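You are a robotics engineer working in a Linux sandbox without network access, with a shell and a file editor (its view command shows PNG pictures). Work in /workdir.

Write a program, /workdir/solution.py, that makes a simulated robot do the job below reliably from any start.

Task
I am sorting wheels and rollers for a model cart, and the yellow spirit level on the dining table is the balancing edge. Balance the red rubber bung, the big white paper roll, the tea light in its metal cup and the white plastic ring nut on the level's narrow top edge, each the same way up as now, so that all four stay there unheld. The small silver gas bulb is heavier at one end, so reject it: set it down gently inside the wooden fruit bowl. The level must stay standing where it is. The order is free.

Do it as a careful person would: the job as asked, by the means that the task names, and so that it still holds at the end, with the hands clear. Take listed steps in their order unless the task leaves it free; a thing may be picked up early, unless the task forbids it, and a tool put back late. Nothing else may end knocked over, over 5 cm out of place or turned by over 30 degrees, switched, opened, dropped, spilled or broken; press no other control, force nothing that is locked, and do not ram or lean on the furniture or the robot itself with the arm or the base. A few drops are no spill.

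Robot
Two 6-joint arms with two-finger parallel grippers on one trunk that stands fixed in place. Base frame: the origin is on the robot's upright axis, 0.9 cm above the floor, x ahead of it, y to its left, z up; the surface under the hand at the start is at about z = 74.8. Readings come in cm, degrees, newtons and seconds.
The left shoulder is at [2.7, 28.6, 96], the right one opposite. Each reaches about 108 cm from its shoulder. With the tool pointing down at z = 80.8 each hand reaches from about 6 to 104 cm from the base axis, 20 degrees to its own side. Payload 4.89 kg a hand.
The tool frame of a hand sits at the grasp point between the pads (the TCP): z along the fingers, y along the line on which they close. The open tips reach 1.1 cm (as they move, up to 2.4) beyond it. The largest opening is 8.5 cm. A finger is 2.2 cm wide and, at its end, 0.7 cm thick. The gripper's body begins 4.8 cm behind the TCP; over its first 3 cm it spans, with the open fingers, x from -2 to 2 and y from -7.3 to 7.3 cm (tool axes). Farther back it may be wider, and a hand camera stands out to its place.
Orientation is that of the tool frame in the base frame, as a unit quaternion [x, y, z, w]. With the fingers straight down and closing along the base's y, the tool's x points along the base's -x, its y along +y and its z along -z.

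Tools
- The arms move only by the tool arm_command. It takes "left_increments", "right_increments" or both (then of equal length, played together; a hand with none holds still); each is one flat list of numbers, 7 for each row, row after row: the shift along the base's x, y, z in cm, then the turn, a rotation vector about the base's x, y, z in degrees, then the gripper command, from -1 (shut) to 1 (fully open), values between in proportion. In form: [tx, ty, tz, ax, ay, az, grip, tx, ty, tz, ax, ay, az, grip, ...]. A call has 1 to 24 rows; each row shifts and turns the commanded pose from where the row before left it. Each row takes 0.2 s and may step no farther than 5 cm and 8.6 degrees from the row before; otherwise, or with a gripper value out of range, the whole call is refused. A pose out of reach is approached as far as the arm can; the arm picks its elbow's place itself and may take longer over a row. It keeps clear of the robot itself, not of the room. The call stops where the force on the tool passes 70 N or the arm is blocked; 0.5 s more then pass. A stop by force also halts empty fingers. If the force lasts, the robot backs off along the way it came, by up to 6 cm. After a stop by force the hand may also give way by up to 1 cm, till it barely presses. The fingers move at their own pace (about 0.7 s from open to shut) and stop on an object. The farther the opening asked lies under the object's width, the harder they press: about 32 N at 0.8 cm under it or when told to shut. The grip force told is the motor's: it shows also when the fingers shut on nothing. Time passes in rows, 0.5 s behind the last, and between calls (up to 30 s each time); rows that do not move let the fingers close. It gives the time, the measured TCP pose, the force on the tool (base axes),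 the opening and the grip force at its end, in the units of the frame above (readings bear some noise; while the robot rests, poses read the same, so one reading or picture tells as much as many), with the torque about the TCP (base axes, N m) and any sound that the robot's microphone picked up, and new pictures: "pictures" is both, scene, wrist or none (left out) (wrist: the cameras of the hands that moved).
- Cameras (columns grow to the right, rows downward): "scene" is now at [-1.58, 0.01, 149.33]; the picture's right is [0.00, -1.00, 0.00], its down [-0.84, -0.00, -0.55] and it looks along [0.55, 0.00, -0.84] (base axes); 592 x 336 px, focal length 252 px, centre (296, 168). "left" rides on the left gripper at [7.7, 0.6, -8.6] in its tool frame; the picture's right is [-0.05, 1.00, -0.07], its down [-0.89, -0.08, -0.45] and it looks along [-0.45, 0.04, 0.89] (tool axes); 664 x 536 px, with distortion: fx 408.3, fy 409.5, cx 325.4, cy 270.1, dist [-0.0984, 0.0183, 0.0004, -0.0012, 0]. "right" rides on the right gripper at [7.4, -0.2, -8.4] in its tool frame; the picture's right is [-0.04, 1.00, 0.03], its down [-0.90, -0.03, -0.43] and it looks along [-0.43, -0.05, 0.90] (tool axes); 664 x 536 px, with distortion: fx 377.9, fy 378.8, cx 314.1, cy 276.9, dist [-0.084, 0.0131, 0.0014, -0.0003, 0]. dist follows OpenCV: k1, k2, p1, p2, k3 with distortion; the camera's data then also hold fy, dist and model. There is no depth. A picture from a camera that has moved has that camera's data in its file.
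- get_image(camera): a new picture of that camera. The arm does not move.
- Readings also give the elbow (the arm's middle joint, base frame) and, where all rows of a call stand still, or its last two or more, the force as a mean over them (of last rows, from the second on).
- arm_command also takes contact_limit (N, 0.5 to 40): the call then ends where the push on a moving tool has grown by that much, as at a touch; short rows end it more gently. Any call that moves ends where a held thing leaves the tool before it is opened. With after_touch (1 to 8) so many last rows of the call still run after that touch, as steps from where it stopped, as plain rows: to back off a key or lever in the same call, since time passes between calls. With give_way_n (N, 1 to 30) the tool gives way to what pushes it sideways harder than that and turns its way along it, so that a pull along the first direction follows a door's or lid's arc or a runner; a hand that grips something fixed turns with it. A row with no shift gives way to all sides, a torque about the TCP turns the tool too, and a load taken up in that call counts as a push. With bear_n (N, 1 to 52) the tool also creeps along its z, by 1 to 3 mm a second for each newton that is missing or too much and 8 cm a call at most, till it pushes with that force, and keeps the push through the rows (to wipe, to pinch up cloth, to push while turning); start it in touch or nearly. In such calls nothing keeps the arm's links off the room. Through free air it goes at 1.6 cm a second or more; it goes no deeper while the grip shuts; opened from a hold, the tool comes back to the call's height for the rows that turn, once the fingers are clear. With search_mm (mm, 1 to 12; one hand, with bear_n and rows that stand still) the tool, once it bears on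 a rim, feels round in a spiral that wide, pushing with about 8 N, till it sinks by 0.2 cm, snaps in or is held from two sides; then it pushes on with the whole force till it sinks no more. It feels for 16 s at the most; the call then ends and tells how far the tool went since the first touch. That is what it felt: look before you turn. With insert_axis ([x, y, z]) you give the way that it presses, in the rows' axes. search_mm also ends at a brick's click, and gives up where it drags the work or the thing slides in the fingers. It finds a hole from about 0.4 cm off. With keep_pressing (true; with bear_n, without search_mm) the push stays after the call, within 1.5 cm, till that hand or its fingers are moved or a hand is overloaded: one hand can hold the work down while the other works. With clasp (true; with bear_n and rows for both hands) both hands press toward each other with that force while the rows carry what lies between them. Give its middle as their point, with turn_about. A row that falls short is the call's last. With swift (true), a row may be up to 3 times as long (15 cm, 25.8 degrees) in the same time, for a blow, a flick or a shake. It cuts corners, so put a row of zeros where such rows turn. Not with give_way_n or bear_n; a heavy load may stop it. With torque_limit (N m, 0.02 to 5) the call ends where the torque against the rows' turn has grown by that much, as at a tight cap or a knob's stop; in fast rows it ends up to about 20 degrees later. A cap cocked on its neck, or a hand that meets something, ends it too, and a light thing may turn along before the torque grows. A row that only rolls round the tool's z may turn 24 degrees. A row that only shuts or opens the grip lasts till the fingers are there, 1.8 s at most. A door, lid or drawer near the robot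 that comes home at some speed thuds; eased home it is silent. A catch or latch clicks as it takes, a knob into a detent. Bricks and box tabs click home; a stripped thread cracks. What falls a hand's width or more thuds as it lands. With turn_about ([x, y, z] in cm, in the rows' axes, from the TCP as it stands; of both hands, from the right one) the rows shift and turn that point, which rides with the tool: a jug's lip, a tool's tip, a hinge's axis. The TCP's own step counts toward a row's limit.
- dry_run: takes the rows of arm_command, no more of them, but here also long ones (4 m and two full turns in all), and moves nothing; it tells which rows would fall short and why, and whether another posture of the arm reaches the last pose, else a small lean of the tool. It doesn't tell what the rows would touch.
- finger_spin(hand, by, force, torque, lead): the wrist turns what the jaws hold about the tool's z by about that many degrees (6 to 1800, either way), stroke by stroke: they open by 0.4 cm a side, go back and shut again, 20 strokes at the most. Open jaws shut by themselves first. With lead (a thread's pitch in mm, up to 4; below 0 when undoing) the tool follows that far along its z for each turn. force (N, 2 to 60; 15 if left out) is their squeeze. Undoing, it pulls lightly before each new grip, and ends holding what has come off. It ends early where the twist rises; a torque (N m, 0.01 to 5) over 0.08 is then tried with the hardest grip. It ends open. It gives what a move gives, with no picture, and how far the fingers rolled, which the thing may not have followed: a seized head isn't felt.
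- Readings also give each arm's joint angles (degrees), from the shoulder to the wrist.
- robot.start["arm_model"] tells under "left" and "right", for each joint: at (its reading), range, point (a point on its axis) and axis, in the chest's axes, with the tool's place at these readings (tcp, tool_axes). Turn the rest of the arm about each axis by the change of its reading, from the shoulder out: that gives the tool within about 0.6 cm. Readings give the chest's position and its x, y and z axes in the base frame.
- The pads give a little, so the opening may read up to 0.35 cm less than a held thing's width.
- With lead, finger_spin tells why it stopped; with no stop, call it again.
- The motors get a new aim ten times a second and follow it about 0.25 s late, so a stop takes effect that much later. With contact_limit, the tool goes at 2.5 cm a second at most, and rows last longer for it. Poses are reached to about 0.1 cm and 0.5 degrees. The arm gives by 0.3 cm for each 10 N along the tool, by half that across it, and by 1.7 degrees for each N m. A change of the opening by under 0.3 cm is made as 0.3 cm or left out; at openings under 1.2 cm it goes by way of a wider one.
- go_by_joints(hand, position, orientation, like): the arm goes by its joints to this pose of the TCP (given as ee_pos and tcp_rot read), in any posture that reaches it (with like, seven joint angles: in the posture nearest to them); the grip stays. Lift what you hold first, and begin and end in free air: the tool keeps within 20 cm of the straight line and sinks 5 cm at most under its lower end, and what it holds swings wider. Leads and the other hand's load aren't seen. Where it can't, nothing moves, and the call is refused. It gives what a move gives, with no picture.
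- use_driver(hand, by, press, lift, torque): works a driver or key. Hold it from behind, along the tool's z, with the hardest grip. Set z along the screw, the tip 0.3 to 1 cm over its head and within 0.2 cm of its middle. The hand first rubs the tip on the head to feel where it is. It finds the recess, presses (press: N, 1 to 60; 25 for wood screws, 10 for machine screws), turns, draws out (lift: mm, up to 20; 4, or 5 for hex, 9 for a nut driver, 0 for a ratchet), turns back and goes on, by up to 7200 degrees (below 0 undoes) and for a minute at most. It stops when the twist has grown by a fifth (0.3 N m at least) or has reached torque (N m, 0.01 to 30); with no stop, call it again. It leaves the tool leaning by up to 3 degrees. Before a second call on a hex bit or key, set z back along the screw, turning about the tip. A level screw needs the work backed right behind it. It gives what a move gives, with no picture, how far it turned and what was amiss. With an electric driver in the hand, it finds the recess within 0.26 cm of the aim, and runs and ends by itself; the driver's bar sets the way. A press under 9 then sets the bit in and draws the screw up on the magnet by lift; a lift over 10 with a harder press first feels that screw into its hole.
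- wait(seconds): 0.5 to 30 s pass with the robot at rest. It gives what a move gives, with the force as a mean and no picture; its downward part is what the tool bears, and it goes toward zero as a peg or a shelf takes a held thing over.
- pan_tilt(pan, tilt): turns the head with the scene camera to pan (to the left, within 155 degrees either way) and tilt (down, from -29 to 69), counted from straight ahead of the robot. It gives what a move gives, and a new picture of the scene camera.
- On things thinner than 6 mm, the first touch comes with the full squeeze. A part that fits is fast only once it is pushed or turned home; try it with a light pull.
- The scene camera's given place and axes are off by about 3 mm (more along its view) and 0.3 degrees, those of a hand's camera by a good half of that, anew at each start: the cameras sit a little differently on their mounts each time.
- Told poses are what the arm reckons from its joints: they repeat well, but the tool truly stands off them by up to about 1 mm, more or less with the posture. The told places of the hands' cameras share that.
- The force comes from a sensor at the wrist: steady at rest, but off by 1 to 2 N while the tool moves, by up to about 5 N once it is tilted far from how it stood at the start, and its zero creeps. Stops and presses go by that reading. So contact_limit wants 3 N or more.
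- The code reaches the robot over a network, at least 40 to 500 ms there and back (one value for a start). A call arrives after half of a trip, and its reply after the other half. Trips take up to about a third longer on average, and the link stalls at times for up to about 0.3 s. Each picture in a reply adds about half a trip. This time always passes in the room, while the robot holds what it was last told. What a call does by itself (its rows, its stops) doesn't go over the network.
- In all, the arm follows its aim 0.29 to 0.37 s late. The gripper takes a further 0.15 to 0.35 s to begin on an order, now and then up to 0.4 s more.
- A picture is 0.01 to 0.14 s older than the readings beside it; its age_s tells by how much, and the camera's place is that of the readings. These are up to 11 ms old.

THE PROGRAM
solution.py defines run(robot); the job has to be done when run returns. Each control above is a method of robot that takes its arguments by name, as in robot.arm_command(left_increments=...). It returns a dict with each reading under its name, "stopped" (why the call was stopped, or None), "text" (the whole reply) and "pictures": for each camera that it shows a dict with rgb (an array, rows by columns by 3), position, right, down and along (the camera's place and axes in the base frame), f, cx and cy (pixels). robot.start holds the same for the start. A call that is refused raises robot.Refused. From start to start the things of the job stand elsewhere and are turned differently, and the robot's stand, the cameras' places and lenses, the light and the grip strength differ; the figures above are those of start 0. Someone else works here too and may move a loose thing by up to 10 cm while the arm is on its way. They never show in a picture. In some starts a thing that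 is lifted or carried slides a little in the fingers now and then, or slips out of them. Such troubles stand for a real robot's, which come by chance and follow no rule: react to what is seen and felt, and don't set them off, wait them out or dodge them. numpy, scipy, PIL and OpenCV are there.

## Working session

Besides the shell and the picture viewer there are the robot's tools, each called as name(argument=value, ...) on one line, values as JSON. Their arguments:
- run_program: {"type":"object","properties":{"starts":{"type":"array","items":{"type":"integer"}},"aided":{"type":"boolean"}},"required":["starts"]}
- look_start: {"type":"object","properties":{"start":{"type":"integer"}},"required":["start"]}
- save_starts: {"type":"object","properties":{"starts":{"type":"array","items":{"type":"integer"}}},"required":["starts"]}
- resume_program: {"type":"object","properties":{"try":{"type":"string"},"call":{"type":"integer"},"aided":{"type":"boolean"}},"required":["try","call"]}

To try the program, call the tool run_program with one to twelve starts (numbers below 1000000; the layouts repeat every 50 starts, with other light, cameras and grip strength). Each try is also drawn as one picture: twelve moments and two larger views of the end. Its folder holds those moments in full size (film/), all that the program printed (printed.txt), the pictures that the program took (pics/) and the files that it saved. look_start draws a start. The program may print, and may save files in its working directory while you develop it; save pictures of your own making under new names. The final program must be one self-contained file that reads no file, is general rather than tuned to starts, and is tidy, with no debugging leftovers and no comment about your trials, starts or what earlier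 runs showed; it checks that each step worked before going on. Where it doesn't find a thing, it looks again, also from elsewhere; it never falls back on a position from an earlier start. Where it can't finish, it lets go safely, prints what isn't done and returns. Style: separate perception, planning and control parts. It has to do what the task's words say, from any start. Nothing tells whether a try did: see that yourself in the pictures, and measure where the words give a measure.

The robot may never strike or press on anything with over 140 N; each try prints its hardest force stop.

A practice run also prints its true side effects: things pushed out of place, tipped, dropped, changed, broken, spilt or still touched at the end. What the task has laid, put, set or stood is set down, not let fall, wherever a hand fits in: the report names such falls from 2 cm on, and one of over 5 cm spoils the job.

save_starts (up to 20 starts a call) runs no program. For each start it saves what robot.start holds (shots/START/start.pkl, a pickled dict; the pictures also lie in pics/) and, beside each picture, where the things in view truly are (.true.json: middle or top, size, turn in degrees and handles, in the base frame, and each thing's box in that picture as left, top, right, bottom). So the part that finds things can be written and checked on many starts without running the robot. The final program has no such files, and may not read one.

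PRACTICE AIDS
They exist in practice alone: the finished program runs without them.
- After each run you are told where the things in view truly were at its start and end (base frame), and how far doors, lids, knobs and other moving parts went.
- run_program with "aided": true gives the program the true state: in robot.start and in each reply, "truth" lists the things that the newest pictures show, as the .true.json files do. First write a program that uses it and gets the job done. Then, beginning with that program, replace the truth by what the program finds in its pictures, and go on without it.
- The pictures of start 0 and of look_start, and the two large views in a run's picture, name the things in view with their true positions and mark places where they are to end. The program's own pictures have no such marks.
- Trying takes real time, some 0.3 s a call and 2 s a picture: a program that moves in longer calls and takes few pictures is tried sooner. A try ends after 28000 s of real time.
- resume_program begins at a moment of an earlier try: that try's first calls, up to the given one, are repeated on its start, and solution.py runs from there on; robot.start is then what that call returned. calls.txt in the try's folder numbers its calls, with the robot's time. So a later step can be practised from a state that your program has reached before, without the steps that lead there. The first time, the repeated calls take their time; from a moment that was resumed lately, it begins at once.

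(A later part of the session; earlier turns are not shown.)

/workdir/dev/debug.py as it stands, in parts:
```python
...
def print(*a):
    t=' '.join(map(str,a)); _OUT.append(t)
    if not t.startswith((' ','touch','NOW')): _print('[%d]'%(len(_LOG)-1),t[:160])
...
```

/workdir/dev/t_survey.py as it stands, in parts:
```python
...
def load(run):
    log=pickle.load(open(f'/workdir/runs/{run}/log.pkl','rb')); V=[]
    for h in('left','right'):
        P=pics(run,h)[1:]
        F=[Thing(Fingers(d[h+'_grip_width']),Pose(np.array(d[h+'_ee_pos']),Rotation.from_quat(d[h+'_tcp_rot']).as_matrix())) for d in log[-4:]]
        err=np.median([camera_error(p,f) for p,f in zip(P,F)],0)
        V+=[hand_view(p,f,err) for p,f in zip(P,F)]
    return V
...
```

View /tmp/a.png

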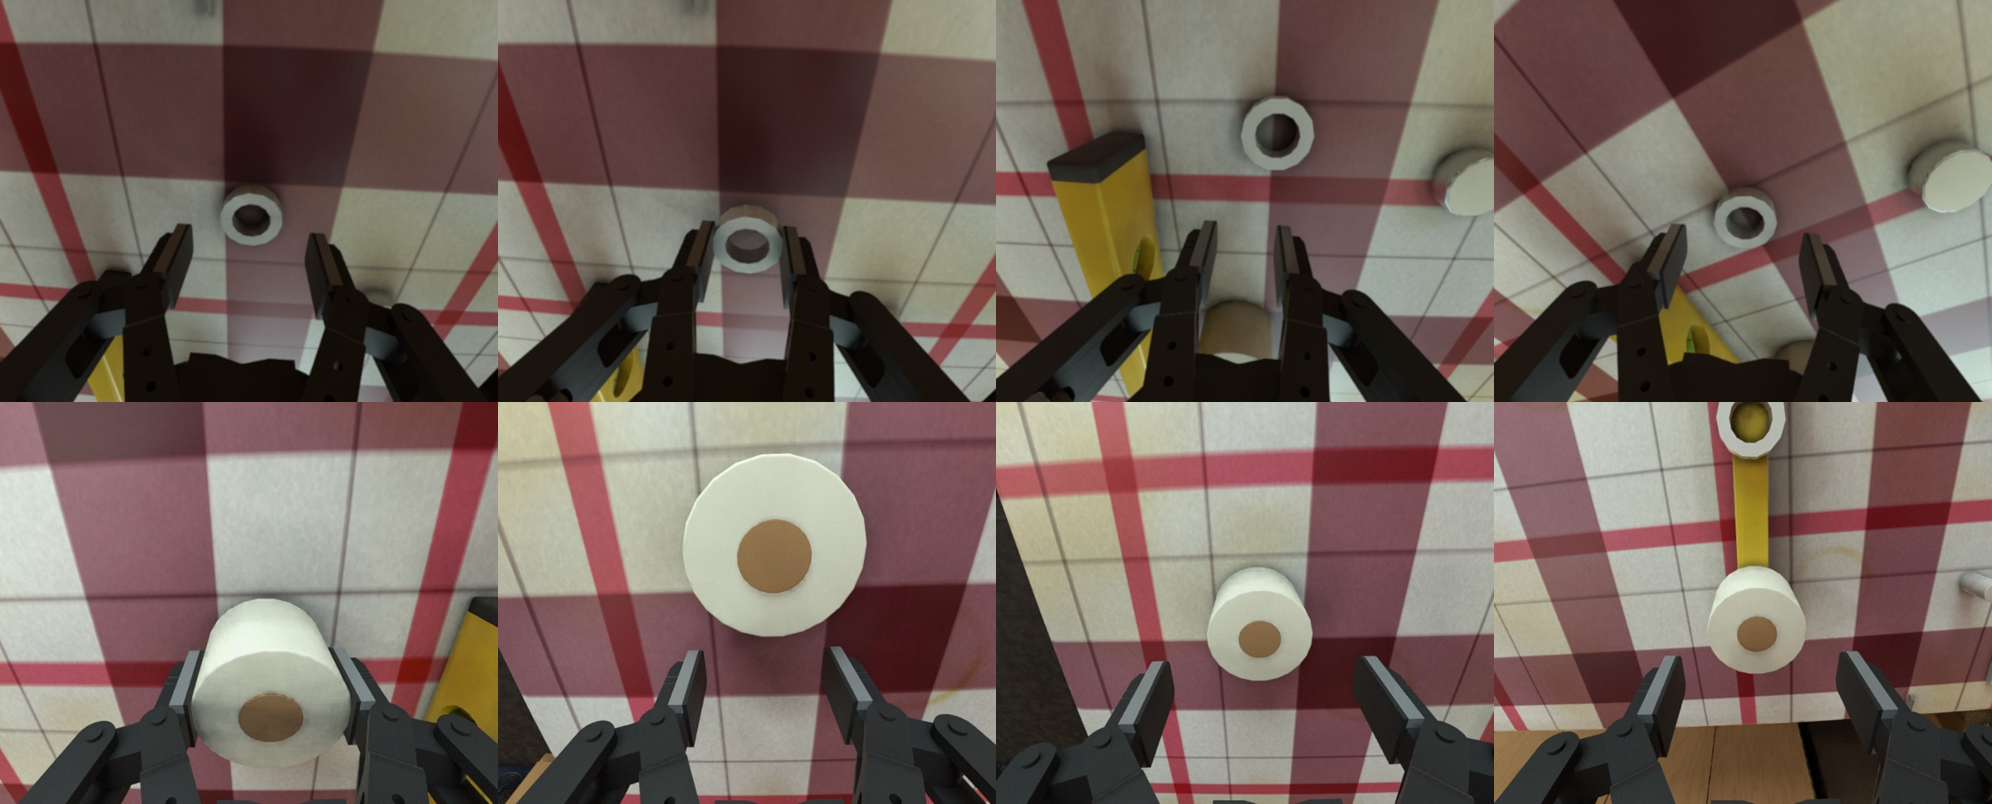

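run_program(starts=[444,494,415,417,418,428,414,421,439,448,449,433], aided=false)

```text
start 444: the program ran to its end; ended at 417 s after 162 calls; force stops 0; side effects: none; picture: runs/027_start444/film.png
truly, at the start (base frame, cm): rubber bung middle [42.6, 19.7, 76.3], turned 156.0 degrees; spirit level middle [70.1, -10.9, 77.5], turned -90.0 degrees; new tag roll middle [51.9, -2.9, 77.1], turned -71.0 degrees; tea light middle [47.3, -19.3, 75.6], turned -53.0 degrees; tap back nut middle [77.7, -38.4, 75.5], turned -89.0 degrees; gas bulb middle [63.3, 17.4, 75.8], turned 40.0 degrees; fruit bowl top [66.4, 42.3, 76.1], turned -63.0 degrees; comb middle [80.3, 12.2, 75.2], turned -32.0 degrees; fruit bowl middle [66.4, 42.3, 93.2], turned -63.0 degrees; lip balm middle [92.3, -39.2, 76.4], turned -86.0 degrees
truly, at the end (base frame, cm): rubber bung middle [70.1, 7.2, 81.5], turned 156.0 degrees; spirit level middle [70.1, -10.9, 77.5], turned -90.0 degrees; new tag roll middle [70.1, -4.7, 82.3], turned -70.0 degrees; tea light middle [70.1, -17.0, 80.8], turned -52.0 degrees; tap back nut middle [70.3, -29.1, 80.7], turned -90.0 degrees; gas bulb middle [62.6, 41.8, 76.9], turned -110.0 degrees; fruit bowl top [66.4, 42.3, 76.1], turned -63.0 degrees
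Done: the four wheels stand on the level and the bulb lies in the bowl.

start 494: the program ran to its end; ended at 385 s after 156 calls; force stops 0; side effects: none; picture: runs/027_start494/film.png
truly, at the start (base frame, cm): rubber bung middle [42.6, 19.7, 76.3], turned 156.0 degrees; spirit level middle [70.1, -10.9, 77.5], turned -90.0 degrees; new tag roll middle [51.9, -2.9, 77.1], turned -71.0 degrees; tea light middle [47.3, -19.3, 75.6], turned -53.0 degrees; tap back nut middle [77.7, -38.5, 75.5], turned -89.0 degrees; gas bulb middle [63.3, 17.3, 75.8], turned 40.0 degrees; fruit bowl top [66.5, 42.2, 76.1], turned -63.0 degrees; fruit bowl middle [66.5, 42.2, 93.2], turned -63.0 degrees; comb middle [80.3, 12.2, 75.2], turned -32.0 degrees; lip balm middle [92.3, -39.2, 76.4], turned -86.0 degrees
truly, at the end (base frame, cm): rubber bung middle [70.0, 7.0, 81.5], turned 156.0 degrees; spirit level middle [70.1, -10.9, 77.5], turned -90.0 degrees; new tag roll middle [70.1, -4.3, 82.3], turned -70.0 degrees; tea light middle [70.2, -16.9, 80.8], turned -53.0 degrees; tap back nut middle [70.3, -28.9, 80.7], turned -89.0 degrees; gas bulb middle [62.7, 42.5, 76.9], turned 70.0 degrees; fruit bowl top [66.5, 42.2, 76.1], turned -63.0 degrees
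Done: the four wheels stand on the level and the bulb lies in the bowl.

start 415: the program ran to its end; ended at 557 s after 203 calls; force stops 0; side effects: none; picture: runs/027_start415/film.png
truly, at the start (base frame, cm): rubber bung middle [72.4, 18.6, 76.5], turned 126.0 degrees; spirit level middle [77.8, -9.2, 77.7], turned -89.0 degrees; new tag roll middle [43.7, -2.7, 77.4], turned -97.0 degrees; tea light middle [52.6, -16.0, 75.9], turned 127.0 degrees; tap back nut middle [43.7, -40.3, 75.7], turned -75.0 degrees; gas bulb middle [47.3, 20.7, 76.0], turned 21.0 degrees; fruit bowl top [74.1, 42.1, 76.3], turned -66.0 degrees; fruit bowl middle [74.1, 42.1, 93.5], turned -66.0 degrees
truly, at the end (base frame, cm): rubber bung middle [77.7, 8.4, 81.7], turned 127.0 degrees; spirit level middle [77.8, -9.2, 77.7], turned -89.0 degrees; new tag roll middle [77.8, -3.1, 82.6], turned -97.0 degrees; tea light middle [78.0, -15.8, 81.1], turned 127.0 degrees; tap back nut middle [78.1, -27.3, 80.9], turned -149.0 degrees; gas bulb middle [70.5, 42.0, 77.2], turned -110.0 degrees; fruit bowl top [74.1, 42.1, 76.3], turned -66.0 degrees
Looking again: ring nut: stopped in row 19 (right hand): the held thing left the tool
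Done: the four wheels stand on the level and the bulb lies in the bowl.
The ring nut fell on the way and may have turned over unseen.

start 417: the program ran to its end; ended at 384 s after 161 calls; force stops 0; side effects: none; picture: runs/027_start417/film.png
truly, at the start (base frame, cm): rubber bung middle [38.2, 18.4, 76.5], turned -61.0 degrees; spirit level middle [65.2, -9.5, 77.7], turned -102.0 degrees; new tag roll middle [32.7, -3.5, 77.3], turned -10.0 degrees; tea light middle [30.6, -14.6, 75.8], turned 79.0 degrees; tap back nut middle [45.8, -21.4, 75.7], turned -10.0 degrees; gas bulb middle [35.1, 27.5, 76.0], turned -17.0 degrees; fruit bowl top [56.1, 45.2, 76.3], turned -100.0 degrees; fruit bowl middle [56.1, 45.2, 93.4], turned -100.0 degrees
truly, at the end (base frame, cm): rubber bung middle [69.0, 8.1, 81.7], turned -63.0 degrees; spirit level middle [65.2, -9.5, 77.7], turned -102.0 degrees; new tag roll middle [66.5, -3.4, 82.5], turned -12.0 degrees; tea light middle [61.4, -27.2, 81.0], turned 77.0 degrees; tap back nut middle [63.9, -15.7, 80.9], turned -12.0 degrees; gas bulb middle [56.5, 49.0, 77.2], turned -49.0 degrees; fruit bowl top [56.1, 45.2, 76.3], turned -100.0 degrees
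Done: the four wheels stand on the level and the bulb lies in the bowl.

start 418: the program ran to its end; ended at 355 s after 165 calls; force stops 0; side effects: none; picture: runs/027_start418/film.png
truly, at the start (base frame, cm): rubber bung middle [45.8, 16.0, 76.3], turned 77.0 degrees; spirit level middle [71.6, -6.6, 77.5], turned -88.0 degrees; new tag roll middle [63.9, -19.0, 77.2], turned 167.0 degrees; tea light middle [36.2, -20.3, 75.7], turned -139.0 degrees; tap back nut middle [44.3, -21.3, 75.5], turned 42.0 degrees; gas bulb middle [39.3, 25.2, 75.8], turned -95.0 degrees; fruit bowl top [53.7, 49.5, 76.1], turned 173.0 degrees; fruit bowl middle [53.7, 49.5, 93.3], turned 173.0 degrees; comb middle [87.0, 9.8, 75.2], turned -14.0 degrees; lip balm middle [93.5, -31.7, 76.4], turned -89.0 degrees; memory stick middle [100.4, -27.2, 75.4], turned -22.0 degrees
truly, at the end (base frame, cm): rubber bung middle [70.8, 11.6, 81.5], turned 80.0 degrees; spirit level middle [71.6, -6.6, 77.5], turned -88.0 degrees; new tag roll middle [71.5, 0.0, 82.4], turned 89.0 degrees; tea light middle [71.8, -12.8, 80.9], turned -137.0 degrees; tap back nut middle [72.2, -24.6, 80.7], turned 4.0 degrees; gas bulb middle [52.0, 45.7, 77.0], turned 150.0 degrees; fruit bowl top [53.7, 49.5, 76.1], turned 173.0 degrees
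Done: the four wheels stand on the level and the bulb lies in the bowl.

start 428: the program ran to its end; ended at 377 s after 152 calls; force stops 0; side effects: none; picture: runs/027_start428/film.png
truly, at the start (base frame, cm): rubber bung middle [55.6, -12.5, 76.6], turned 108.0 degrees; spirit level middle [73.1, -7.7, 77.8], turned 105.0 degrees; new tag roll middle [53.5, 18.1, 77.4], turned 142.0 degrees; tea light middle [46.1, -3.0, 75.9], turned 146.0 degrees; tap back nut middle [60.6, -45.1, 75.8], turned -168.0 degrees; gas bulb middle [61.0, 10.2, 76.1], turned 55.0 degrees; fruit bowl top [60.3, 45.9, 76.4], turned -67.0 degrees; fruit bowl middle [60.3, 45.9, 93.5], turned -67.0 degrees
truly, at the end (base frame, cm): rubber bung middle [74.8, -14.2, 81.8], turned 103.0 degrees; spirit level middle [73.1, -7.7, 77.8], turned 105.0 degrees; new tag roll middle [68.5, 9.6, 82.6], turned 149.0 degrees; tea light middle [71.4, -1.8, 81.1], turned 141.0 degrees; tap back nut middle [77.7, -25.1, 81.0], turned -163.0 degrees; gas bulb middle [56.5, 43.6, 77.2], turned 110.0 degrees; fruit bowl top [60.3, 45.9, 76.4], turned -67.0 degrees
Done: the four wheels stand on the level and the bulb lies in the bowl.

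start 414: the program ran to its end; ended at 376 s after 171 calls; force stops 0; side effects: none; picture: runs/027_start414/film.png
truly, at the start (base frame, cm): rubber bung middle [58.0, -6.6, 77.8], turned -117.0 degrees; spirit level middle [74.1, -19.6, 79.0], turned -93.0 degrees; new tag roll middle [47.3, -14.4, 78.7], turned -42.0 degrees; tea light middle [53.7, -32.5, 77.2], turned -120.0 degrees; tap back nut middle [52.1, -50.0, 77.0], turned -31.0 degrees; gas bulb middle [47.4, 18.9, 77.3], turned -8.0 degrees; fruit bowl top [63.1, 41.6, 77.6], turned -28.0 degrees; fruit bowl middle [63.1, 41.6, 94.8], turned -28.0 degrees
truly, at the end (base frame, cm): rubber bung middle [75.0, -1.8, 83.0], turned -120.0 degrees; spirit level middle [74.1, -19.6, 79.0], turned -93.0 degrees; new tag roll middle [74.3, -13.5, 83.9], turned -46.0 degrees; tea light middle [73.7, -26.1, 82.4], turned -120.0 degrees; tap back nut middle [73.3, -37.6, 82.2], turned -32.0 degrees; gas bulb middle [61.1, 38.5, 78.5], turned -50.0 degrees; fruit bowl top [63.1, 41.6, 77.6], turned -28.0 degrees
Done: the four wheels stand on the level and the bulb lies in the bowl.

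start 421: the program ran to its end; ended at 406 s after 169 calls; force stops 0; side effects: none; picture: runs/027_start421/film.png
truly, at the start (base frame, cm): rubber bung middle [62.5, 4.4, 76.4], turned -37.0 degrees; spirit level middle [70.7, -29.0, 77.6], turned 98.0 degrees; new tag roll middle [55.0, 12.5, 77.2], turned 109.0 degrees; tea light middle [38.3, -28.2, 75.7], turned 0.0 degrees; tap back nut middle [59.1, -13.2, 75.6], turned -66.0 degrees; gas bulb middle [34.1, 22.8, 75.9], turned -179.0 degrees; fruit bowl top [63.9, 42.5, 76.2], turned -56.0 degrees; fruit bowl middle [63.9, 42.5, 93.3], turned -56.0 degrees
truly, at the end (base frame, cm): rubber bung middle [71.6, -35.6, 81.6], turned -39.0 degrees; spirit level middle [70.7, -29.0, 77.6], turned 98.0 degrees; new tag roll middle [73.1, -46.8, 82.4], turned 107.0 degrees; tea light middle [69.8, -22.6, 80.9], turned -2.0 degrees; tap back nut middle [68.3, -10.9, 80.8], turned -22.0 degrees; gas bulb middle [59.6, 42.7, 77.0], turned 90.0 degrees; fruit bowl top [63.9, 42.5, 76.2], turned -56.0 degrees
Done: the four wheels stand on the level and the bulb lies in the bowl.

start 439: the program ran to its end; ended at 532 s after 229 calls; force stops 0; side effects: none; picture: runs/027_start439/film.png
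truly, at the start (base frame, cm): rubber bung middle [62.6, 20.2, 78.1], turned -43.0 degrees; spirit level middle [70.8, -9.4, 79.3], turned -92.0 degrees; new tag roll middle [35.5, -7.0, 78.9], turned -134.0 degrees; tea light middle [65.7, -12.7, 77.4], turned -129.0 degrees; tap back nut middle [38.8, -45.7, 77.3], turned -64.0 degrees; gas bulb middle [42.3, 10.9, 77.6], turned -29.0 degrees; fruit bowl top [55.3, 47.2, 77.9], turned -20.0 degrees; fruit bowl middle [55.3, 47.2, 95.0], turned -20.0 degrees; lip balm middle [91.3, -39.8, 78.2], turned -127.0 degrees; comb middle [89.9, 14.0, 77.0], turned 30.0 degrees
truly, at the end (base frame, cm): rubber bung middle [71.4, 8.4, 83.3], turned -77.0 degrees; spirit level middle [70.8, -9.4, 79.3], turned -92.0 degrees; new tag roll middle [70.6, -16.0, 84.1], turned -137.0 degrees; tea light middle [71.0, -3.1, 82.6], turned -41.0 degrees; tap back nut middle [70.3, -27.6, 82.5], turned -76.0 degrees; gas bulb middle [53.3, 43.8, 78.8], turned -50.0 degrees; fruit bowl top [55.3, 47.2, 77.9], turned -20.0 degrees
Looking again: gas bulb: it doesn't rest where and as it did
Looking again: rubber bung: stopped in row 6 (left hand): the held thing left the tool
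Done: the four wheels stand on the level and the bulb lies in the bowl.

start 448: the program ran to its end; ended at 428 s after 186 calls; force stops 0; side effects: none; picture: runs/027_start448/film.png
truly, at the start (base frame, cm): rubber bung middle [60.3, 2.3, 76.2], turned -10.0 degrees; spirit level middle [72.4, -11.5, 77.4], turned -91.0 degrees; new tag roll middle [63.4, -8.7, 77.0], turned 9.0 degrees; tea light middle [40.0, -25.9, 75.5], turned 132.0 degrees; tap back nut middle [67.1, -41.4, 75.4], turned -55.0 degrees; gas bulb middle [52.4, 9.7, 75.7], turned -161.0 degrees; fruit bowl top [73.5, 37.7, 76.0], turned -41.0 degrees; fruit bowl middle [73.5, 37.7, 93.1], turned -41.0 degrees; comb middle [87.0, 11.5, 75.1], turned -26.0 degrees; lip balm middle [91.0, -40.1, 76.3], turned -143.0 degrees
truly, at the end (base frame, cm): rubber bung middle [72.8, 6.4, 81.4], turned -12.0 degrees; spirit level middle [72.4, -11.5, 77.4], turned -91.0 degrees; new tag roll middle [72.5, -5.0, 82.2], turned -42.0 degrees; tea light middle [72.2, -17.5, 80.7], turned 131.0 degrees; tap back nut middle [72.0, -29.5, 80.6], turned -57.0 degrees; gas bulb middle [71.5, 34.2, 76.9], turned -30.0 degrees; fruit bowl top [73.5, 37.7, 76.0], turned -41.0 degrees
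Looking again: gas bulb: it doesn't rest where and as it did
Done: the four wheels stand on the level and the bulb lies in the bowl.

start 449: the program ran to its end; ended at 1025 s after 418 calls; force stops 0; side effects: none; picture: runs/027_start449/film.png
truly, at the start (base frame, cm): rubber bung middle [64.0, 17.4, 76.9], turned 84.0 degrees; spirit level middle [71.5, -13.9, 78.1], turned -90.0 degrees; new tag roll middle [56.3, -22.9, 77.7], turned -31.0 degrees; tea light middle [65.3, -33.9, 76.2], turned 48.0 degrees; tap back nut middle [39.8, -38.9, 76.1], turned -24.0 degrees; gas bulb middle [43.3, 9.5, 76.4], turned -122.0 degrees; fruit bowl top [56.6, 41.6, 76.7], turned 21.0 degrees; fruit bowl middle [56.6, 41.6, 93.8], turned 21.0 degrees; comb middle [79.0, 10.1, 75.8], turned -59.0 degrees
truly, at the end (base frame, cm): rubber bung middle [71.5, 4.6, 82.1], turned 84.0 degrees; spirit level middle [71.5, -13.9, 78.1], turned -90.0 degrees; new tag roll middle [71.4, -7.7, 82.9], turned -31.0 degrees; tea light middle [71.6, -31.7, 81.4], turned -43.0 degrees; tap back nut middle [71.4, -20.8, 81.3], turned -51.0 degrees; gas bulb middle [56.3, 37.5, 77.6], turned 170.0 degrees; fruit bowl top [56.6, 41.6, 76.7], turned 21.0 degrees
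Looking again: ring nut: stopped in row 16 (right hand): the held thing left the tool
Looking again: ring nut: something is in the fingers' way
Looking again: tea light: it doesn't rest where and as it did
Looking again: tea light: it doesn't rest where and as it did
Looking again: rubber bung: stopped in row 3 (right hand): the held thing left the tool
Looking again: ring nut: something is in the fingers' way
Looking again: tea light: it doesn't rest where and as it did
Done: the four wheels stand on the level and the bulb lies in the bowl.
The ring nut fell on the way and may have turned over unseen.

start 433: the program ran to its end; ended at 511 s after 188 calls; force stops 0; side effects: none; picture: runs/027_start433/film.png
truly, at the start (base frame, cm): rubber bung middle [55.5, -3.4, 77.0], turned 85.0 degrees; spirit level middle [68.8, -2.3, 78.2], turned 97.0 degrees; new tag roll middle [51.4, -16.3, 77.8], turned 62.0 degrees; tea light middle [45.9, -4.6, 76.3], turned 178.0 degrees; tap back nut middle [43.4, -15.2, 76.2], turned -35.0 degrees; gas bulb middle [54.3, 13.5, 76.5], turned 155.0 degrees; fruit bowl top [77.3, 39.7, 76.8], turned -55.0 degrees; fruit bowl middle [77.3, 39.7, 93.9], turned -55.0 degrees; lip balm middle [91.9, -36.9, 77.1], turned -77.0 degrees; comb middle [87.7, 12.3, 75.9], turned 32.0 degrees; memory stick middle [100.1, -39.2, 76.1], turned 2.0 degrees
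truly, at the end (base frame, cm): rubber bung middle [66.7, 15.3, 82.2], turned 84.0 degrees; spirit level middle [68.8, -2.3, 78.2], turned 97.0 degrees; new tag roll middle [70.8, -20.2, 83.0], turned 55.0 degrees; tea light middle [68.0, 3.7, 81.5], turned 178.0 degrees; tap back nut middle [69.5, -8.5, 81.4], turned -87.0 degrees; gas bulb middle [75.5, 36.1, 77.7], turned 150.0 degrees; fruit bowl top [77.3, 39.7, 76.8], turned -55.0 degrees
Looking again: tea light: it doesn't rest where and as it did
Done: the four wheels stand on the level and the bulb lies in the bowl.
```

```bash
cd /workdir; ls runs | tail -30; ls runs/027_start449; cat runs/027_start449/printed.txt; ls runs/027_start449/pics | wc -l; wc -l solution.py
```

```text
020_start49
021_start44
022_start44
023_start44
024_start44
025_start44
026_start244
026_start301
026_start305
026_start309
026_start313
026_start317
026_start322
026_start326
026_start330
026_start334
026_start342
026_start347
027_start414
027_start415
027_start417
027_start418
027_start421
027_start428
027_start433
027_start439
027_start444
027_start448
027_start449
027_start494
calls.txt
film
film.png
pics
printed.txt
solution.py
Looking again: ring nut: stopped in row 16 (right hand): the held thing left the tool
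Looking again: ring nut: something is in the fingers' way
Looking again: tea light: it doesn't rest where and as it did
Looking again: tea light: it doesn't rest where and as it did
Looking again: rubber bung: stopped in row 3 (right hand): the held thing left the tool
Looking again: ring nut: something is in the fingers' way
Looking again: tea light: it doesn't rest where and as it did
Done: the four wheels stand on the level and the bulb lies in the bowl.
The ring nut fell on the way and may have turned over unseen.
284
1556 solution.py
```

```bash
cd /workdir; cat dev/p6_control.py
```

```text
# ======================================================================================
# Control
# ======================================================================================

TOUCH, BUMP = 4.0, 7.0          # newtons at which a feeling and a guarded move end
FREE_STRIDE, LOADED_STRIDE, CAREFUL_STRIDE = 3.5, 2.0, 0.4
SURVEY_SPOTS = {RIGHT: ((45, -8), (66, -8), (66, -38), (45, -38)),
                LEFT: ((45, 45), (66, 45), (66, 15), (45, 15))}
SURVEY_VARIANTS = (((0, 0), 15), ((4, -10), 2), ((-8, 8), 18))      # shift of the spots, and lean
MOST_ROUNDS, MOST_ATTEMPTS = 24, 9


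class Hand:
    """Moves one arm and tells what it senses."""

    def __init__(self, robot, arm):
        self.robot, self.arm, self.readings = robot, arm, robot.start
        self.opening = FULL_OPENING
        self.load = None        # the held thing, in the tool's frame
        self.camera_errors = []

    def reading(self, name):
        return self.readings[f"{self.arm.name}_{name}"]

    @property
    def pose(self):
        return Pose(np.array(self.reading("ee_pos"), float),
                    Rotation.from_quat(self.reading("tcp_rot")).as_matrix())

    @property
    def width(self):
        return float(np.clip(self.reading("grip_width"), 0, FULL_OPENING))

    @property
    def squeeze(self):
        return self.reading("gripper_force")

    @property
    def fingers(self):
        return Thing(Fingers(self.width), self.pose)

    def follow(self, path, **options):
        """Goes through some poses, a row each; returns why it stopped early, if it did."""
        grip = 2 * self.opening / FULL_OPENING - 1
        for first in range(0, len(path), 24):
            poses = [self.pose, *path[first:first + 24]]
            rows = [np.r_[(*a.way_to(b), grip)] for a, b in pairwise(poses)]
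            increments = {f"{self.arm.name}_increments": np.ravel(rows).tolist()}
            try:
                self.readings = self.robot.arm_command(**increments, **options)
            except self.robot.Refused as refusal:
                raise Trouble(f"a move was refused ({refusal})") from refusal
            if self.readings["stopped"]:
                return self.readings["stopped"].split(";")[0]
        return None

    def move(self, path, **options):
        """Follows a path that has to be free."""
        stopped = self.follow(path, **options)
        shift, rotation = self.pose.way_to(path[-1])
        if stopped or np.linalg.norm(shift) > 1.0 or np.linalg.norm(rotation) > 5:
            raise Trouble(stopped or f"the {self.arm.name} arm fell short")

    def line_to(self, goal, stride=FREE_STRIDE):
        return self.arm.between(self.pose, goal, stride)

    def go(self, goal, stride=FREE_STRIDE, **options):
        self.move(self.line_to(goal, stride), **options)

    def set_opening(self, opening):
        self.opening = min(opening, FULL_OPENING)
        self.follow([self.pose] * 4)

    def grip(self, load):
        """Shuts in short steps, as a long one ends in a hard squeeze, till the hold is firm."""
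        first, step = (0.25, 0.045) if load.shape.fragile else (0.38, 0.32)
        width, firm = load.width(Y), load.shape.squeeze
        self.set_opening(min(self.opening, width + 1.0))
        for opening in width + np.arange(first, -1.3, -step):
            if step < 0.3:      # the fingers make no shorter move than that, so they back off first
                self.set_opening(opening + 0.38)
            self.set_opening(opening)
            if self.squeeze > firm / 3 and self.mean_squeeze() > firm:
                break
        if abs(self.width - width) > 0.75:
            raise Trouble("the fingers didn't close on it")
        self.load = load

    def mean_squeeze(self):
        squeezes = [self.squeeze]
        while len(squeezes) < 6 and np.mean(squeezes) < 2:      # a light one is blurred by noise
            self.follow([self.pose])
            squeezes.append(self.squeeze)
        return np.mean(squeezes)

    def release(self):
        self.set_opening(self.width + 2 * LEAVING_ROOM)
        self.load = None

    def look(self, calibrate=False):
        self.follow([self.pose], pictures="wrist")
        picture = self.readings["pictures"][self.arm.name]
        if calibrate:
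            self.camera_errors.append(camera_error(picture, self.fingers))
        return hand_view(picture, self.fingers, np.median(self.camera_errors, axis=0))


class Job:
    """Surveys the table, brings each thing to its place, and surveys again after any trouble."""

    def __init__(self, robot):
        self.hands = {arm: Hand(robot, arm) for arm in ARMS}
        self.scene = None
        self.ways_up = {BULB: 0}        # the stance in which each thing was first taken
        self.close_looks = {}           # each thing as it was last seen from close by
        self.set_gently = set()
        self.astray = set()             # things that gave trouble or were missed may have tipped
        self.fallen = set()             # from high enough to turn over
        self.attempts = dict.fromkeys(SMALL_THINGS, 0)
        self.blocked = {shape: [] for shape in SMALL_THINGS}
        self.poor_surveys = 0

    def work(self):
        for _ in range(MOST_ROUNDS):
            try:
                self.survey()
                if self.poor_surveys in range(1, len(SURVEY_VARIANTS)):
                    continue
                if not self.transfer_all():
                    break
            except Trouble as trouble:
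                print(f"Looking again: {trouble}")
                self.recover()
        with suppress(Trouble):
            for hand in self.hands.values():
                self.rest(hand)
        self.report()

    def unfinished(self):
        """The things that weren't both set down gently and last seen in their places."""
        def in_place(thing):
            return (self.scene.base_under(thing) is (BOWL if thing.shape is BULB else LEVEL)
                    and thing.stance == self.ways_up[thing.shape])

        return [shape for shape in SMALL_THINGS if not (
            shape in self.set_gently and shape in self.scene.things
            and in_place(self.scene.things[shape]))]

    def report(self):
        for shape in self.unfinished():
            goal = "set down in the bowl" if shape is BULB else "balanced on the level"
            print(f"Not done: the {shape.name} has not been {goal}.")
        if not self.unfinished():
            print("Done: the four wheels stand on the level and the bulb lies in the bowl.")
        for shape in self.fallen:
            if shape.stances == (1,):
                print(f"The {shape.name} fell on the way and may have turned over unseen.")

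    def stances(self, shape):
        return {*shape.stances, 0} if shape in self.astray else shape.stances

    def bodies_set_down(self):
        return [thing.surface() for thing in map(self.close_looks.get, self.set_gently) if thing]

    # ---------------------------------------------------------------- getting about

    def travel(self, hand, goal):
        space = Space(self.scene, hand.arm, max(hand.width, hand.opening), hand.load)
        hand.move(plan_path(space, hand.pose, goal, LOADED_STRIDE if hand.load else FREE_STRIDE))

    def rest(self, hand):
        headroom = TOP_HEIGHT - hand.pose.position[2]
        if headroom > 1 and self.scene:
            self.travel(hand, hand.arm.rest)
        elif np.linalg.norm(hand.pose.position - hand.arm.rest.position) > 1.5:
            hand.go(raised(hand.pose, max(headroom, 0)))
            hand.go(hand.arm.rest)

    def survey(self):
        """Finds everything anew from above; after a poor survey, from other spots."""
        for hand in self.hands.values():
            self.rest(hand)
            hand.opening = FULL_OPENING
        shift, lean = SURVEY_VARIANTS[self.poor_surveys % len(SURVEY_VARIANTS)]
        self.poor_surveys += 1
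        views = []
        for arm, spots in SURVEY_SPOTS.items():
            hand = self.hands[arm]
            for spot in np.add(spots, shift):
                hand.follow(hand.line_to(Pose(np.r_[spot, TOP_HEIGHT], tool_rotation(0, lean))))
                views.append(hand.look(calibrate=True))
            hand.go(arm.rest)
        table = find_table(views)
        level = find_level([view.without(self.bodies_set_down()) for view in views], table)
        bowl = find_bowl(views, table)
        if not (level and bowl):
            raise Trouble(f"the {BOWL.name if level else LEVEL.name} doesn't show")
        bowl_views = self.look_into(bowl)
        self.scene = Scene(table, {LEVEL: level, BOWL: bowl, HOOK: find_hook(bowl_views, bowl)}, [])
        stances = {shape: self.stances(shape) for shape in SMALL_THINGS}
        found, self.scene.clutter[:] = find_small_things(views + bowl_views, self.scene, stances)
        for shape, thing in found.items():
            close = self.close_looks.get(shape)
            unmoved = close and np.linalg.norm(close.position - thing.position) < 1.2
            self.scene.things[shape] = close if unmoved else thing
        self.astray |= set(SMALL_THINGS) - set(found)
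        if len(found) == len(SMALL_THINGS):
            self.poor_surveys = 0

    def look_into(self, bowl):
        hand, views = self.hands[LEFT if bowl.position[1] > 0 else RIGHT], []
        for aside in (-7, 7):
            eye = np.r_[bowl.position[:2] + (-6, aside), TOP_HEIGHT + 12]
            hand.follow(hand.line_to(viewing_pose(hand.arm, eye, bowl.position + 22 * Z)))
            views.append(hand.look())
        return views

    # ---------------------------------------------------------------- handling things

    def transfer_all(self):
        """Moves what can be moved toward its place; tells whether there was anything."""
        moved = False
        for shape in sorted(self.unfinished(), key=lambda shape: self.attempts[shape] // 2):
            thing = self.scene.things.get(shape)
            if not thing or self.attempts[shape] >= MOST_ATTEMPTS:
                continue
            way_up = self.ways_up.get(shape, thing.stance)
            plan = plan_transfer(self.scene, thing, way_up, self.blocked[shape])
            if plan:
                self.transfer(shape, plan)
                moved = True
        return moved

    def transfer(self, shape, plan):
        hand = self.hands[plan.arm]
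        self.attempts[shape] += 1
        try:
            self.rest(self.hands[plan.arm.other])
            self.reach_around(hand, shape, plan.rotation)
            self.take(hand, shape)
            self.set_down(hand, plan.place)
        except Trouble as trouble:
            self.astray.add(shape)
            raise Trouble(f"{shape.name}: {trouble}") from trouble

    def find_again(self, hand, shape):
        """Makes a resting thing's place exact from close by."""
        thing = self.scene.things[shape]
        seen = track(hand.look(), self.scene.table, thing, self.stances(shape))
        self.close_looks[shape] = seen
        if not seen or seen.stance != thing.stance:
            raise Trouble("it doesn't rest where and as it did")
        self.scene.things[shape] = seen
        return seen

    def reach_around(self, hand, shape, rotation):
        """Brings open fingers around a thing, looking on the way whether it is still there."""
        thing = self.scene.things[shape]
        grasp = grasp_pose(thing, rotation)
        hand.opening = opening_around(thing.relative_to(grasp))
        self.travel(hand, raised(grasp, LOOK_HEIGHT))
        for rise, limit in ((thing.height + 1, BUMP), (0, TOUCH)):
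            seen = self.find_again(hand, shape)
            twist = wrapped(heading(seen.axis) - heading(thing.axis), 180) if seen.lying else 0
            if abs(twist) > 20:
                raise Trouble("it has been turned")
            goal = raised(grasp_pose(seen, turn(Z, twist) @ rotation), rise)
            touched = hand.follow(hand.line_to(goal, CAREFUL_STRIDE), contact_limit=limit)
            if np.linalg.norm(goal.position - hand.pose.position) > 0.4:
                self.blocked[shape].append(rotation)
                raise Trouble("something is in the fingers' way")
            if touched:
                hand.go(raised(hand.pose, 0.2))

    def take(self, hand, shape):
        thing = self.scene.things[shape]
        self.ways_up.setdefault(shape, thing.stance)
        self.set_gently.discard(shape)
        hand.grip(thing.relative_to(hand.pose))
        hand.go(raised(hand.pose, CARRY_HEIGHT), CAREFUL_STRIDE)
        self.check_load(hand)

    def check_load(self, hand):
        """Makes sure that the thing is still held, and notes how far it has slid."""
        view = hand.look()
        seen = track_load(view, hand.fingers, hand.load)
        if not (seen if hand.load.shape.fragile else hand.squeeze > 2):
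            if hand.load.carried_by(hand.pose).foot[2] > self.scene.table.height + 2 * CARRY_HEIGHT:
                self.fallen.add(hand.load.shape)
            hand.load = None
            raise Trouble("it has slipped out of the fingers")
        hand.load = seen or hand.load
        return view

    def find_base_again(self, hand, view, base):
        view = view.without([hand.load.carried_by(hand.pose).surface(), *self.bodies_set_down()])
        seen = (track_level if base is LEVEL else track_bowl)(view, self.scene.things[base])
        if not seen:
            raise Trouble(f"the {base.name} is not where it was")
        self.scene.things[base] = seen

    def line_up(self, hand, place):
        """Hovers right over a place, as the hand's camera sees it; returns the pose below."""
        self.travel(hand, raised(place.tool_pose(self.scene, hand.load), place.approach, 1))
        for _ in range(4):
            view = self.check_load(hand)
            if place.base:
                self.find_base_again(hand, view, place.base)
            goal = place.tool_pose(self.scene, hand.load)
            above = raised(goal, place.approach, 1)
            if flat_distance(above.position, hand.pose.position) < 0.5:
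                return goal
            hand.go(above, CAREFUL_STRIDE, contact_limit=BUMP)
        raise Trouble("the hand can't be lined up with its place")

    def lower(self, hand, place, goal):
        """Lowers the load till its base bears it; a fragile one then slides up in the grip."""
        fragile = hand.load.shape.fragile
        near, below = raised(goal, 0.7, 1), raised(goal, -0.6 if fragile else -1.4, 1)
        path = hand.line_to(near, CAREFUL_STRIDE) + hand.arm.between(near, below, 0.1)
        touched = hand.follow(path, contact_limit=TOUCH)
        if hand.pose.position[2] > near.position[2] or hand.squeeze < 0.5:
            self.check_load(hand)
        if hand.pose.position[2] > place.tool_pose(self.scene, hand.load).position[2] + 0.9:
            raise Trouble("something is in the way to its place")
        if not (touched or fragile):
            raise Trouble("nothing bears it at its place")

    def set_down(self, hand, place):
        shape = hand.load.shape
        self.lower(hand, place, self.line_up(hand, place))
        thing = hand.load.carried_by(place.tool_pose(self.scene, hand.load))
        self.scene.things[shape] = thing
        hand.release()
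        if place.base:
            self.set_gently.add(shape)
        hand.go(raised(hand.pose, max(place.approach, thing.height + 2), 1), 2 * CAREFUL_STRIDE)
        self.find_again(hand, shape)

    def recover(self):
        """Puts back what is still held, and lifts the fingers clear of what lies between them."""
        for hand in self.hands.values():
            if hand.load:
                with suppress(Trouble):
                    self.check_load(hand)
                    self.set_down(hand, plan_parking(self.scene, hand.arm, hand.pose, hand.load))
            if self.scene and hand.pose.position[2] < TOP_HEIGHT - 10:
                with suppress(Trouble):
                    self.back_off(hand)

    def back_off(self, hand):
        if hand.load:
            drop = hand.load.carried_by(hand.pose).foot[2] - self.scene.table.height + 0.3
            hand.follow(hand.line_to(raised(hand.pose, -drop), CAREFUL_STRIDE), contact_limit=TOUCH)
        hand.release()
        space = Space(self.scene, hand.arm, hand.opening)
        goals = [raised(hand.pose, 5, slant) for slant in (0, 1)]
        goal = goals[space.clearance(goals).argmax()]
        hand.follow(hand.line_to(goal, CAREFUL_STRIDE), contact_limit=BUMP)


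def run(robot):
    Job(robot).work()
```

View /workdir/runs/027_start449/film.png

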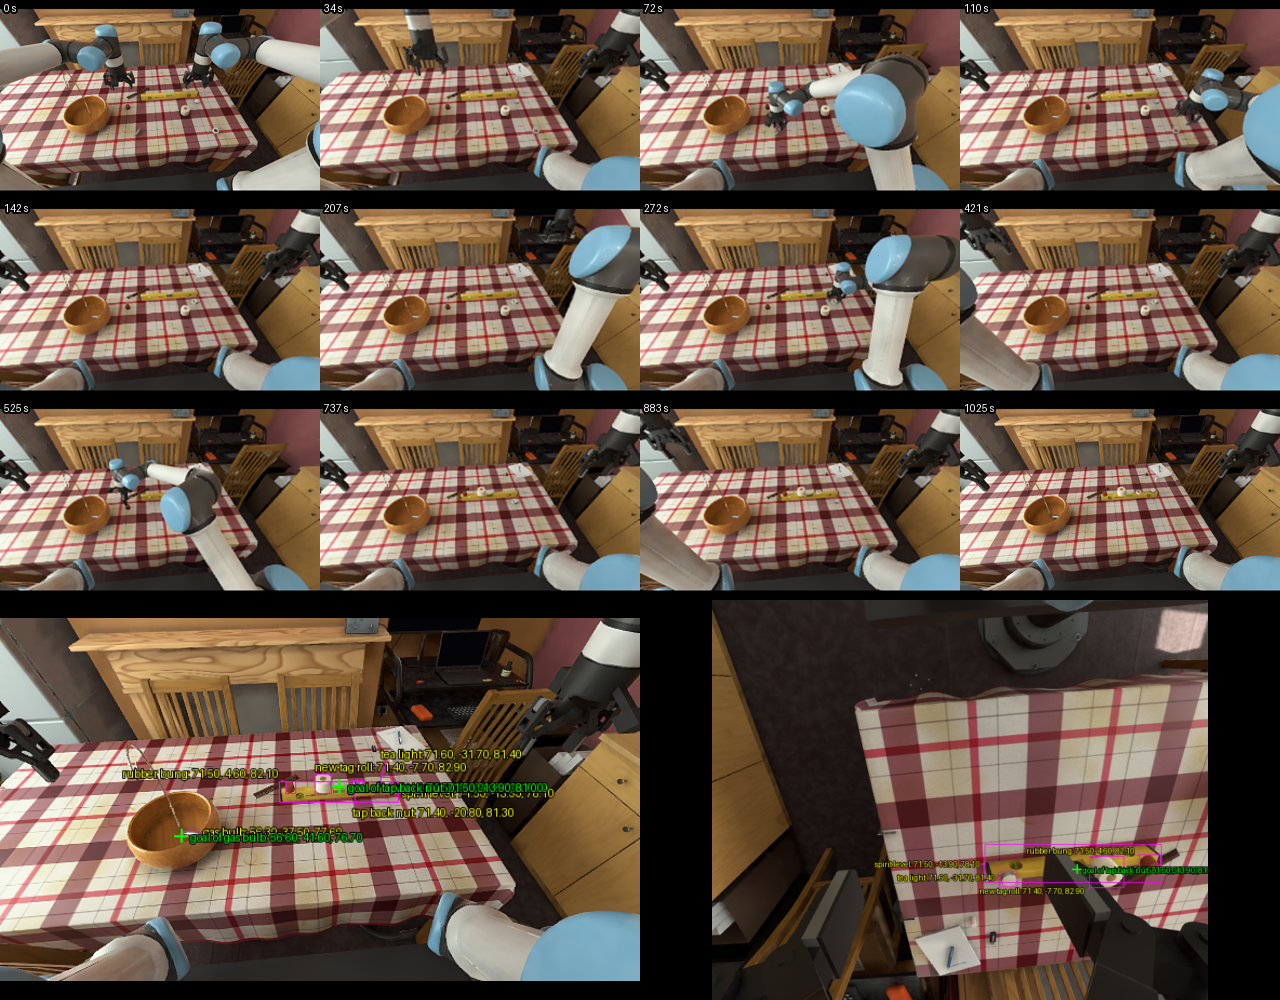

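```bash
cd /workdir; cat dev/ur.py; wc -l runs/027_start449/calls.txt; head -5 runs/027_start449/calls.txt | cut -c1-300; grep -n -i "stop" runs/027_start449/calls.txt | cut -c1-300; ls runs/027_start449/pics | head -8; ls runs/027_start449/film
```

```text
"""unaided runs: views rebuilt from pictures alone"""
from rl import *
import json
def cam(p): return Pose(np.array(p['position'],float),Rotation.from_matrix(np.array([p['right'],p['down'],p['along']],float).T).as_matrix())
class URun:
    def __init__(s,name):
        s.name=name; s.F=[f for f in sorted(glob.glob(f'/workdir/runs/{name}/pics/*.png')) if '/000_' not in f]
        s.mount={}; s._err={}
        for h,i,spot in(('right',0,(45,-8)),('left',4,(45,45))):
            s.mount[h]=Pose(np.r_[spot,120.],tool_rotation(0,15)).inverse()@cam(s.picture(i))
    def hand(s,i): return 'left' if 'left' in s.F[i] else 'right'
    def picture(s,i):
        d=json.load(open(s.F[i].replace('.png','.json'))); d['position']=np.array(d['position']); d['rgb']=cv2.imread(s.F[i])[:,:,::-1].copy(); return d
    def fingers(s,i,w=8.5): return Thing(Fingers(w),cam(s.picture(i))@s.mount[s.hand(i)].inverse())
    def error(s,h):
        f=f'/workdir/dev/cache/{s.name}_{h}.npy'
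        if not os.path.exists(f): np.save(f,np.median([camera_error(s.picture(i),s.fingers(i)) for i in range(8) if s.hand(i)==h],0))
        return np.load(f)
    def view(s,i,w=8.5): return hand_view(s.picture(i),s.fingers(i,w),s.error(s.hand(i)))
418 runs/027_start449/calls.txt
1 1.6 s arm_command
2 4.5 s arm_command
3 6.1 s arm_command
4 8.3 s arm_command
5 11.2 s arm_command
000_left.json
000_left.png
000_right.json
000_right.png
000_scene.json
000_scene.png
008_right.json
008_right.png
00_0s.png
01_34s.png
02_72s.png
03_110s.png
04_142s.png
05_207s.png
06_272s.png
07_421s.png
08_525s.png
09_737s.png
10_883s.png
11_1025s.png
```

```bash
cd /workdir/dev; cat > t_449.py <<'E'
import sys,glob,json,cv2,numpy as np
name=sys.argv[1]
F=[f for f in sorted(glob.glob(f'/workdir/runs/{name}/pics/*.png')) if '/000_' not in f]
low=[]
for f in F:
    d=json.load(open(f.replace('.png','.json')))
    if d['position'][2]<112: low.append((f,d)); print(f.split('/')[-1],np.round(d['position'],1),end=' | ')
lo,hi=int(sys.argv[2]),int(sys.argv[3])
tiles=[]
for f,d in low[lo:hi]:
    im=cv2.resize(cv2.imread(f),(442,357),interpolation=cv2.INTER_AREA)
    cv2.putText(im,f.split('/')[-1],(5,18),0,0.6,(0,255,255),2); tiles.append(im)
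while len(tiles)%4: tiles.append(tiles[0]*0)
cv2.imwrite('/workdir/dev/m.png',np.vstack([np.hstack(tiles[i:i+4]) for i in range(0,len(tiles),4)]))
print(len(low))
E
python3 t_449.py 027_start449 5 17
```

```text
039_right.png [38.7 12.8 99. ] | 042_right.png [38.8 12.8 90.8] | 051_right.png [38.7 12.5 89. ] | 054_right.png [ 57.4  41.  100.8] | 061_right.png [ 57.4  40.8 100.6] | 064_right.png [ 36.9 -33.6  98.8] | 067_right.png [ 36.9 -33.6  90. ] | 075_right.png [ 37.  -33.7  89. ] | 078_right.png [ 66.7 -26.2  94.6] | 141_right.png [ 56.9 -30.1  97.5] | 143_right.png [ 57.1 -30.   88.8] | 177_right.png [ 67.3 -18.9 104.3] | 209_right.png [ 67.3 -25.9 104.2] | 241_right.png [64.1 25.3 97.6] | 243_right.png [64.4 25.1 90.5] | 250_right.png [64.1 25.1 87.3] | 282_right.png [64.2 25.1 97.6] | 284_right.png [64.2 25.3 90.4] | 292_right.png [64.  25.1 87.8] | 294_right.png [71.5 12.2 95.1] | 299_right.png [71.6 12.4 96.7] | 302_left.png [ 55.8 -31.1  98. ] | 304_left.png [ 55.9 -31.   92.5] | 311_left.png [ 55.8 -30.9  88.3] | 314_left.png [ 71.  -15.8  96.4] | 318_left.png [ 71.  -15.8  98.8] | 321_right.png [ 67.6 -29.5  99.9] | 323_right.png [ 67.2 -29.3  91. ] | 356_right.png [ 66.5 -34.6  99.8] | 358_right.png [ 66.7 -34.6  91.1] | 365_right.png [ 66.8 -34.5  90. ] | 367_right.png [ 71.3 -23.2  95.5] | 371_right.png [ 71.5 -22.7  97.1] | 373_right.png [ 73.3 -33.5 103.2] | 404_right.png [ 57.6 -33.7  97.6] | 406_right.png [ 57.5 -33.8  89.1] | 437_right.png [ 57.4 -33.8  87.7] | 439_right.png [ 71.7 -23.8  93.6] | 443_right.png [ 71.8 -23.6  95.2] | 39
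```

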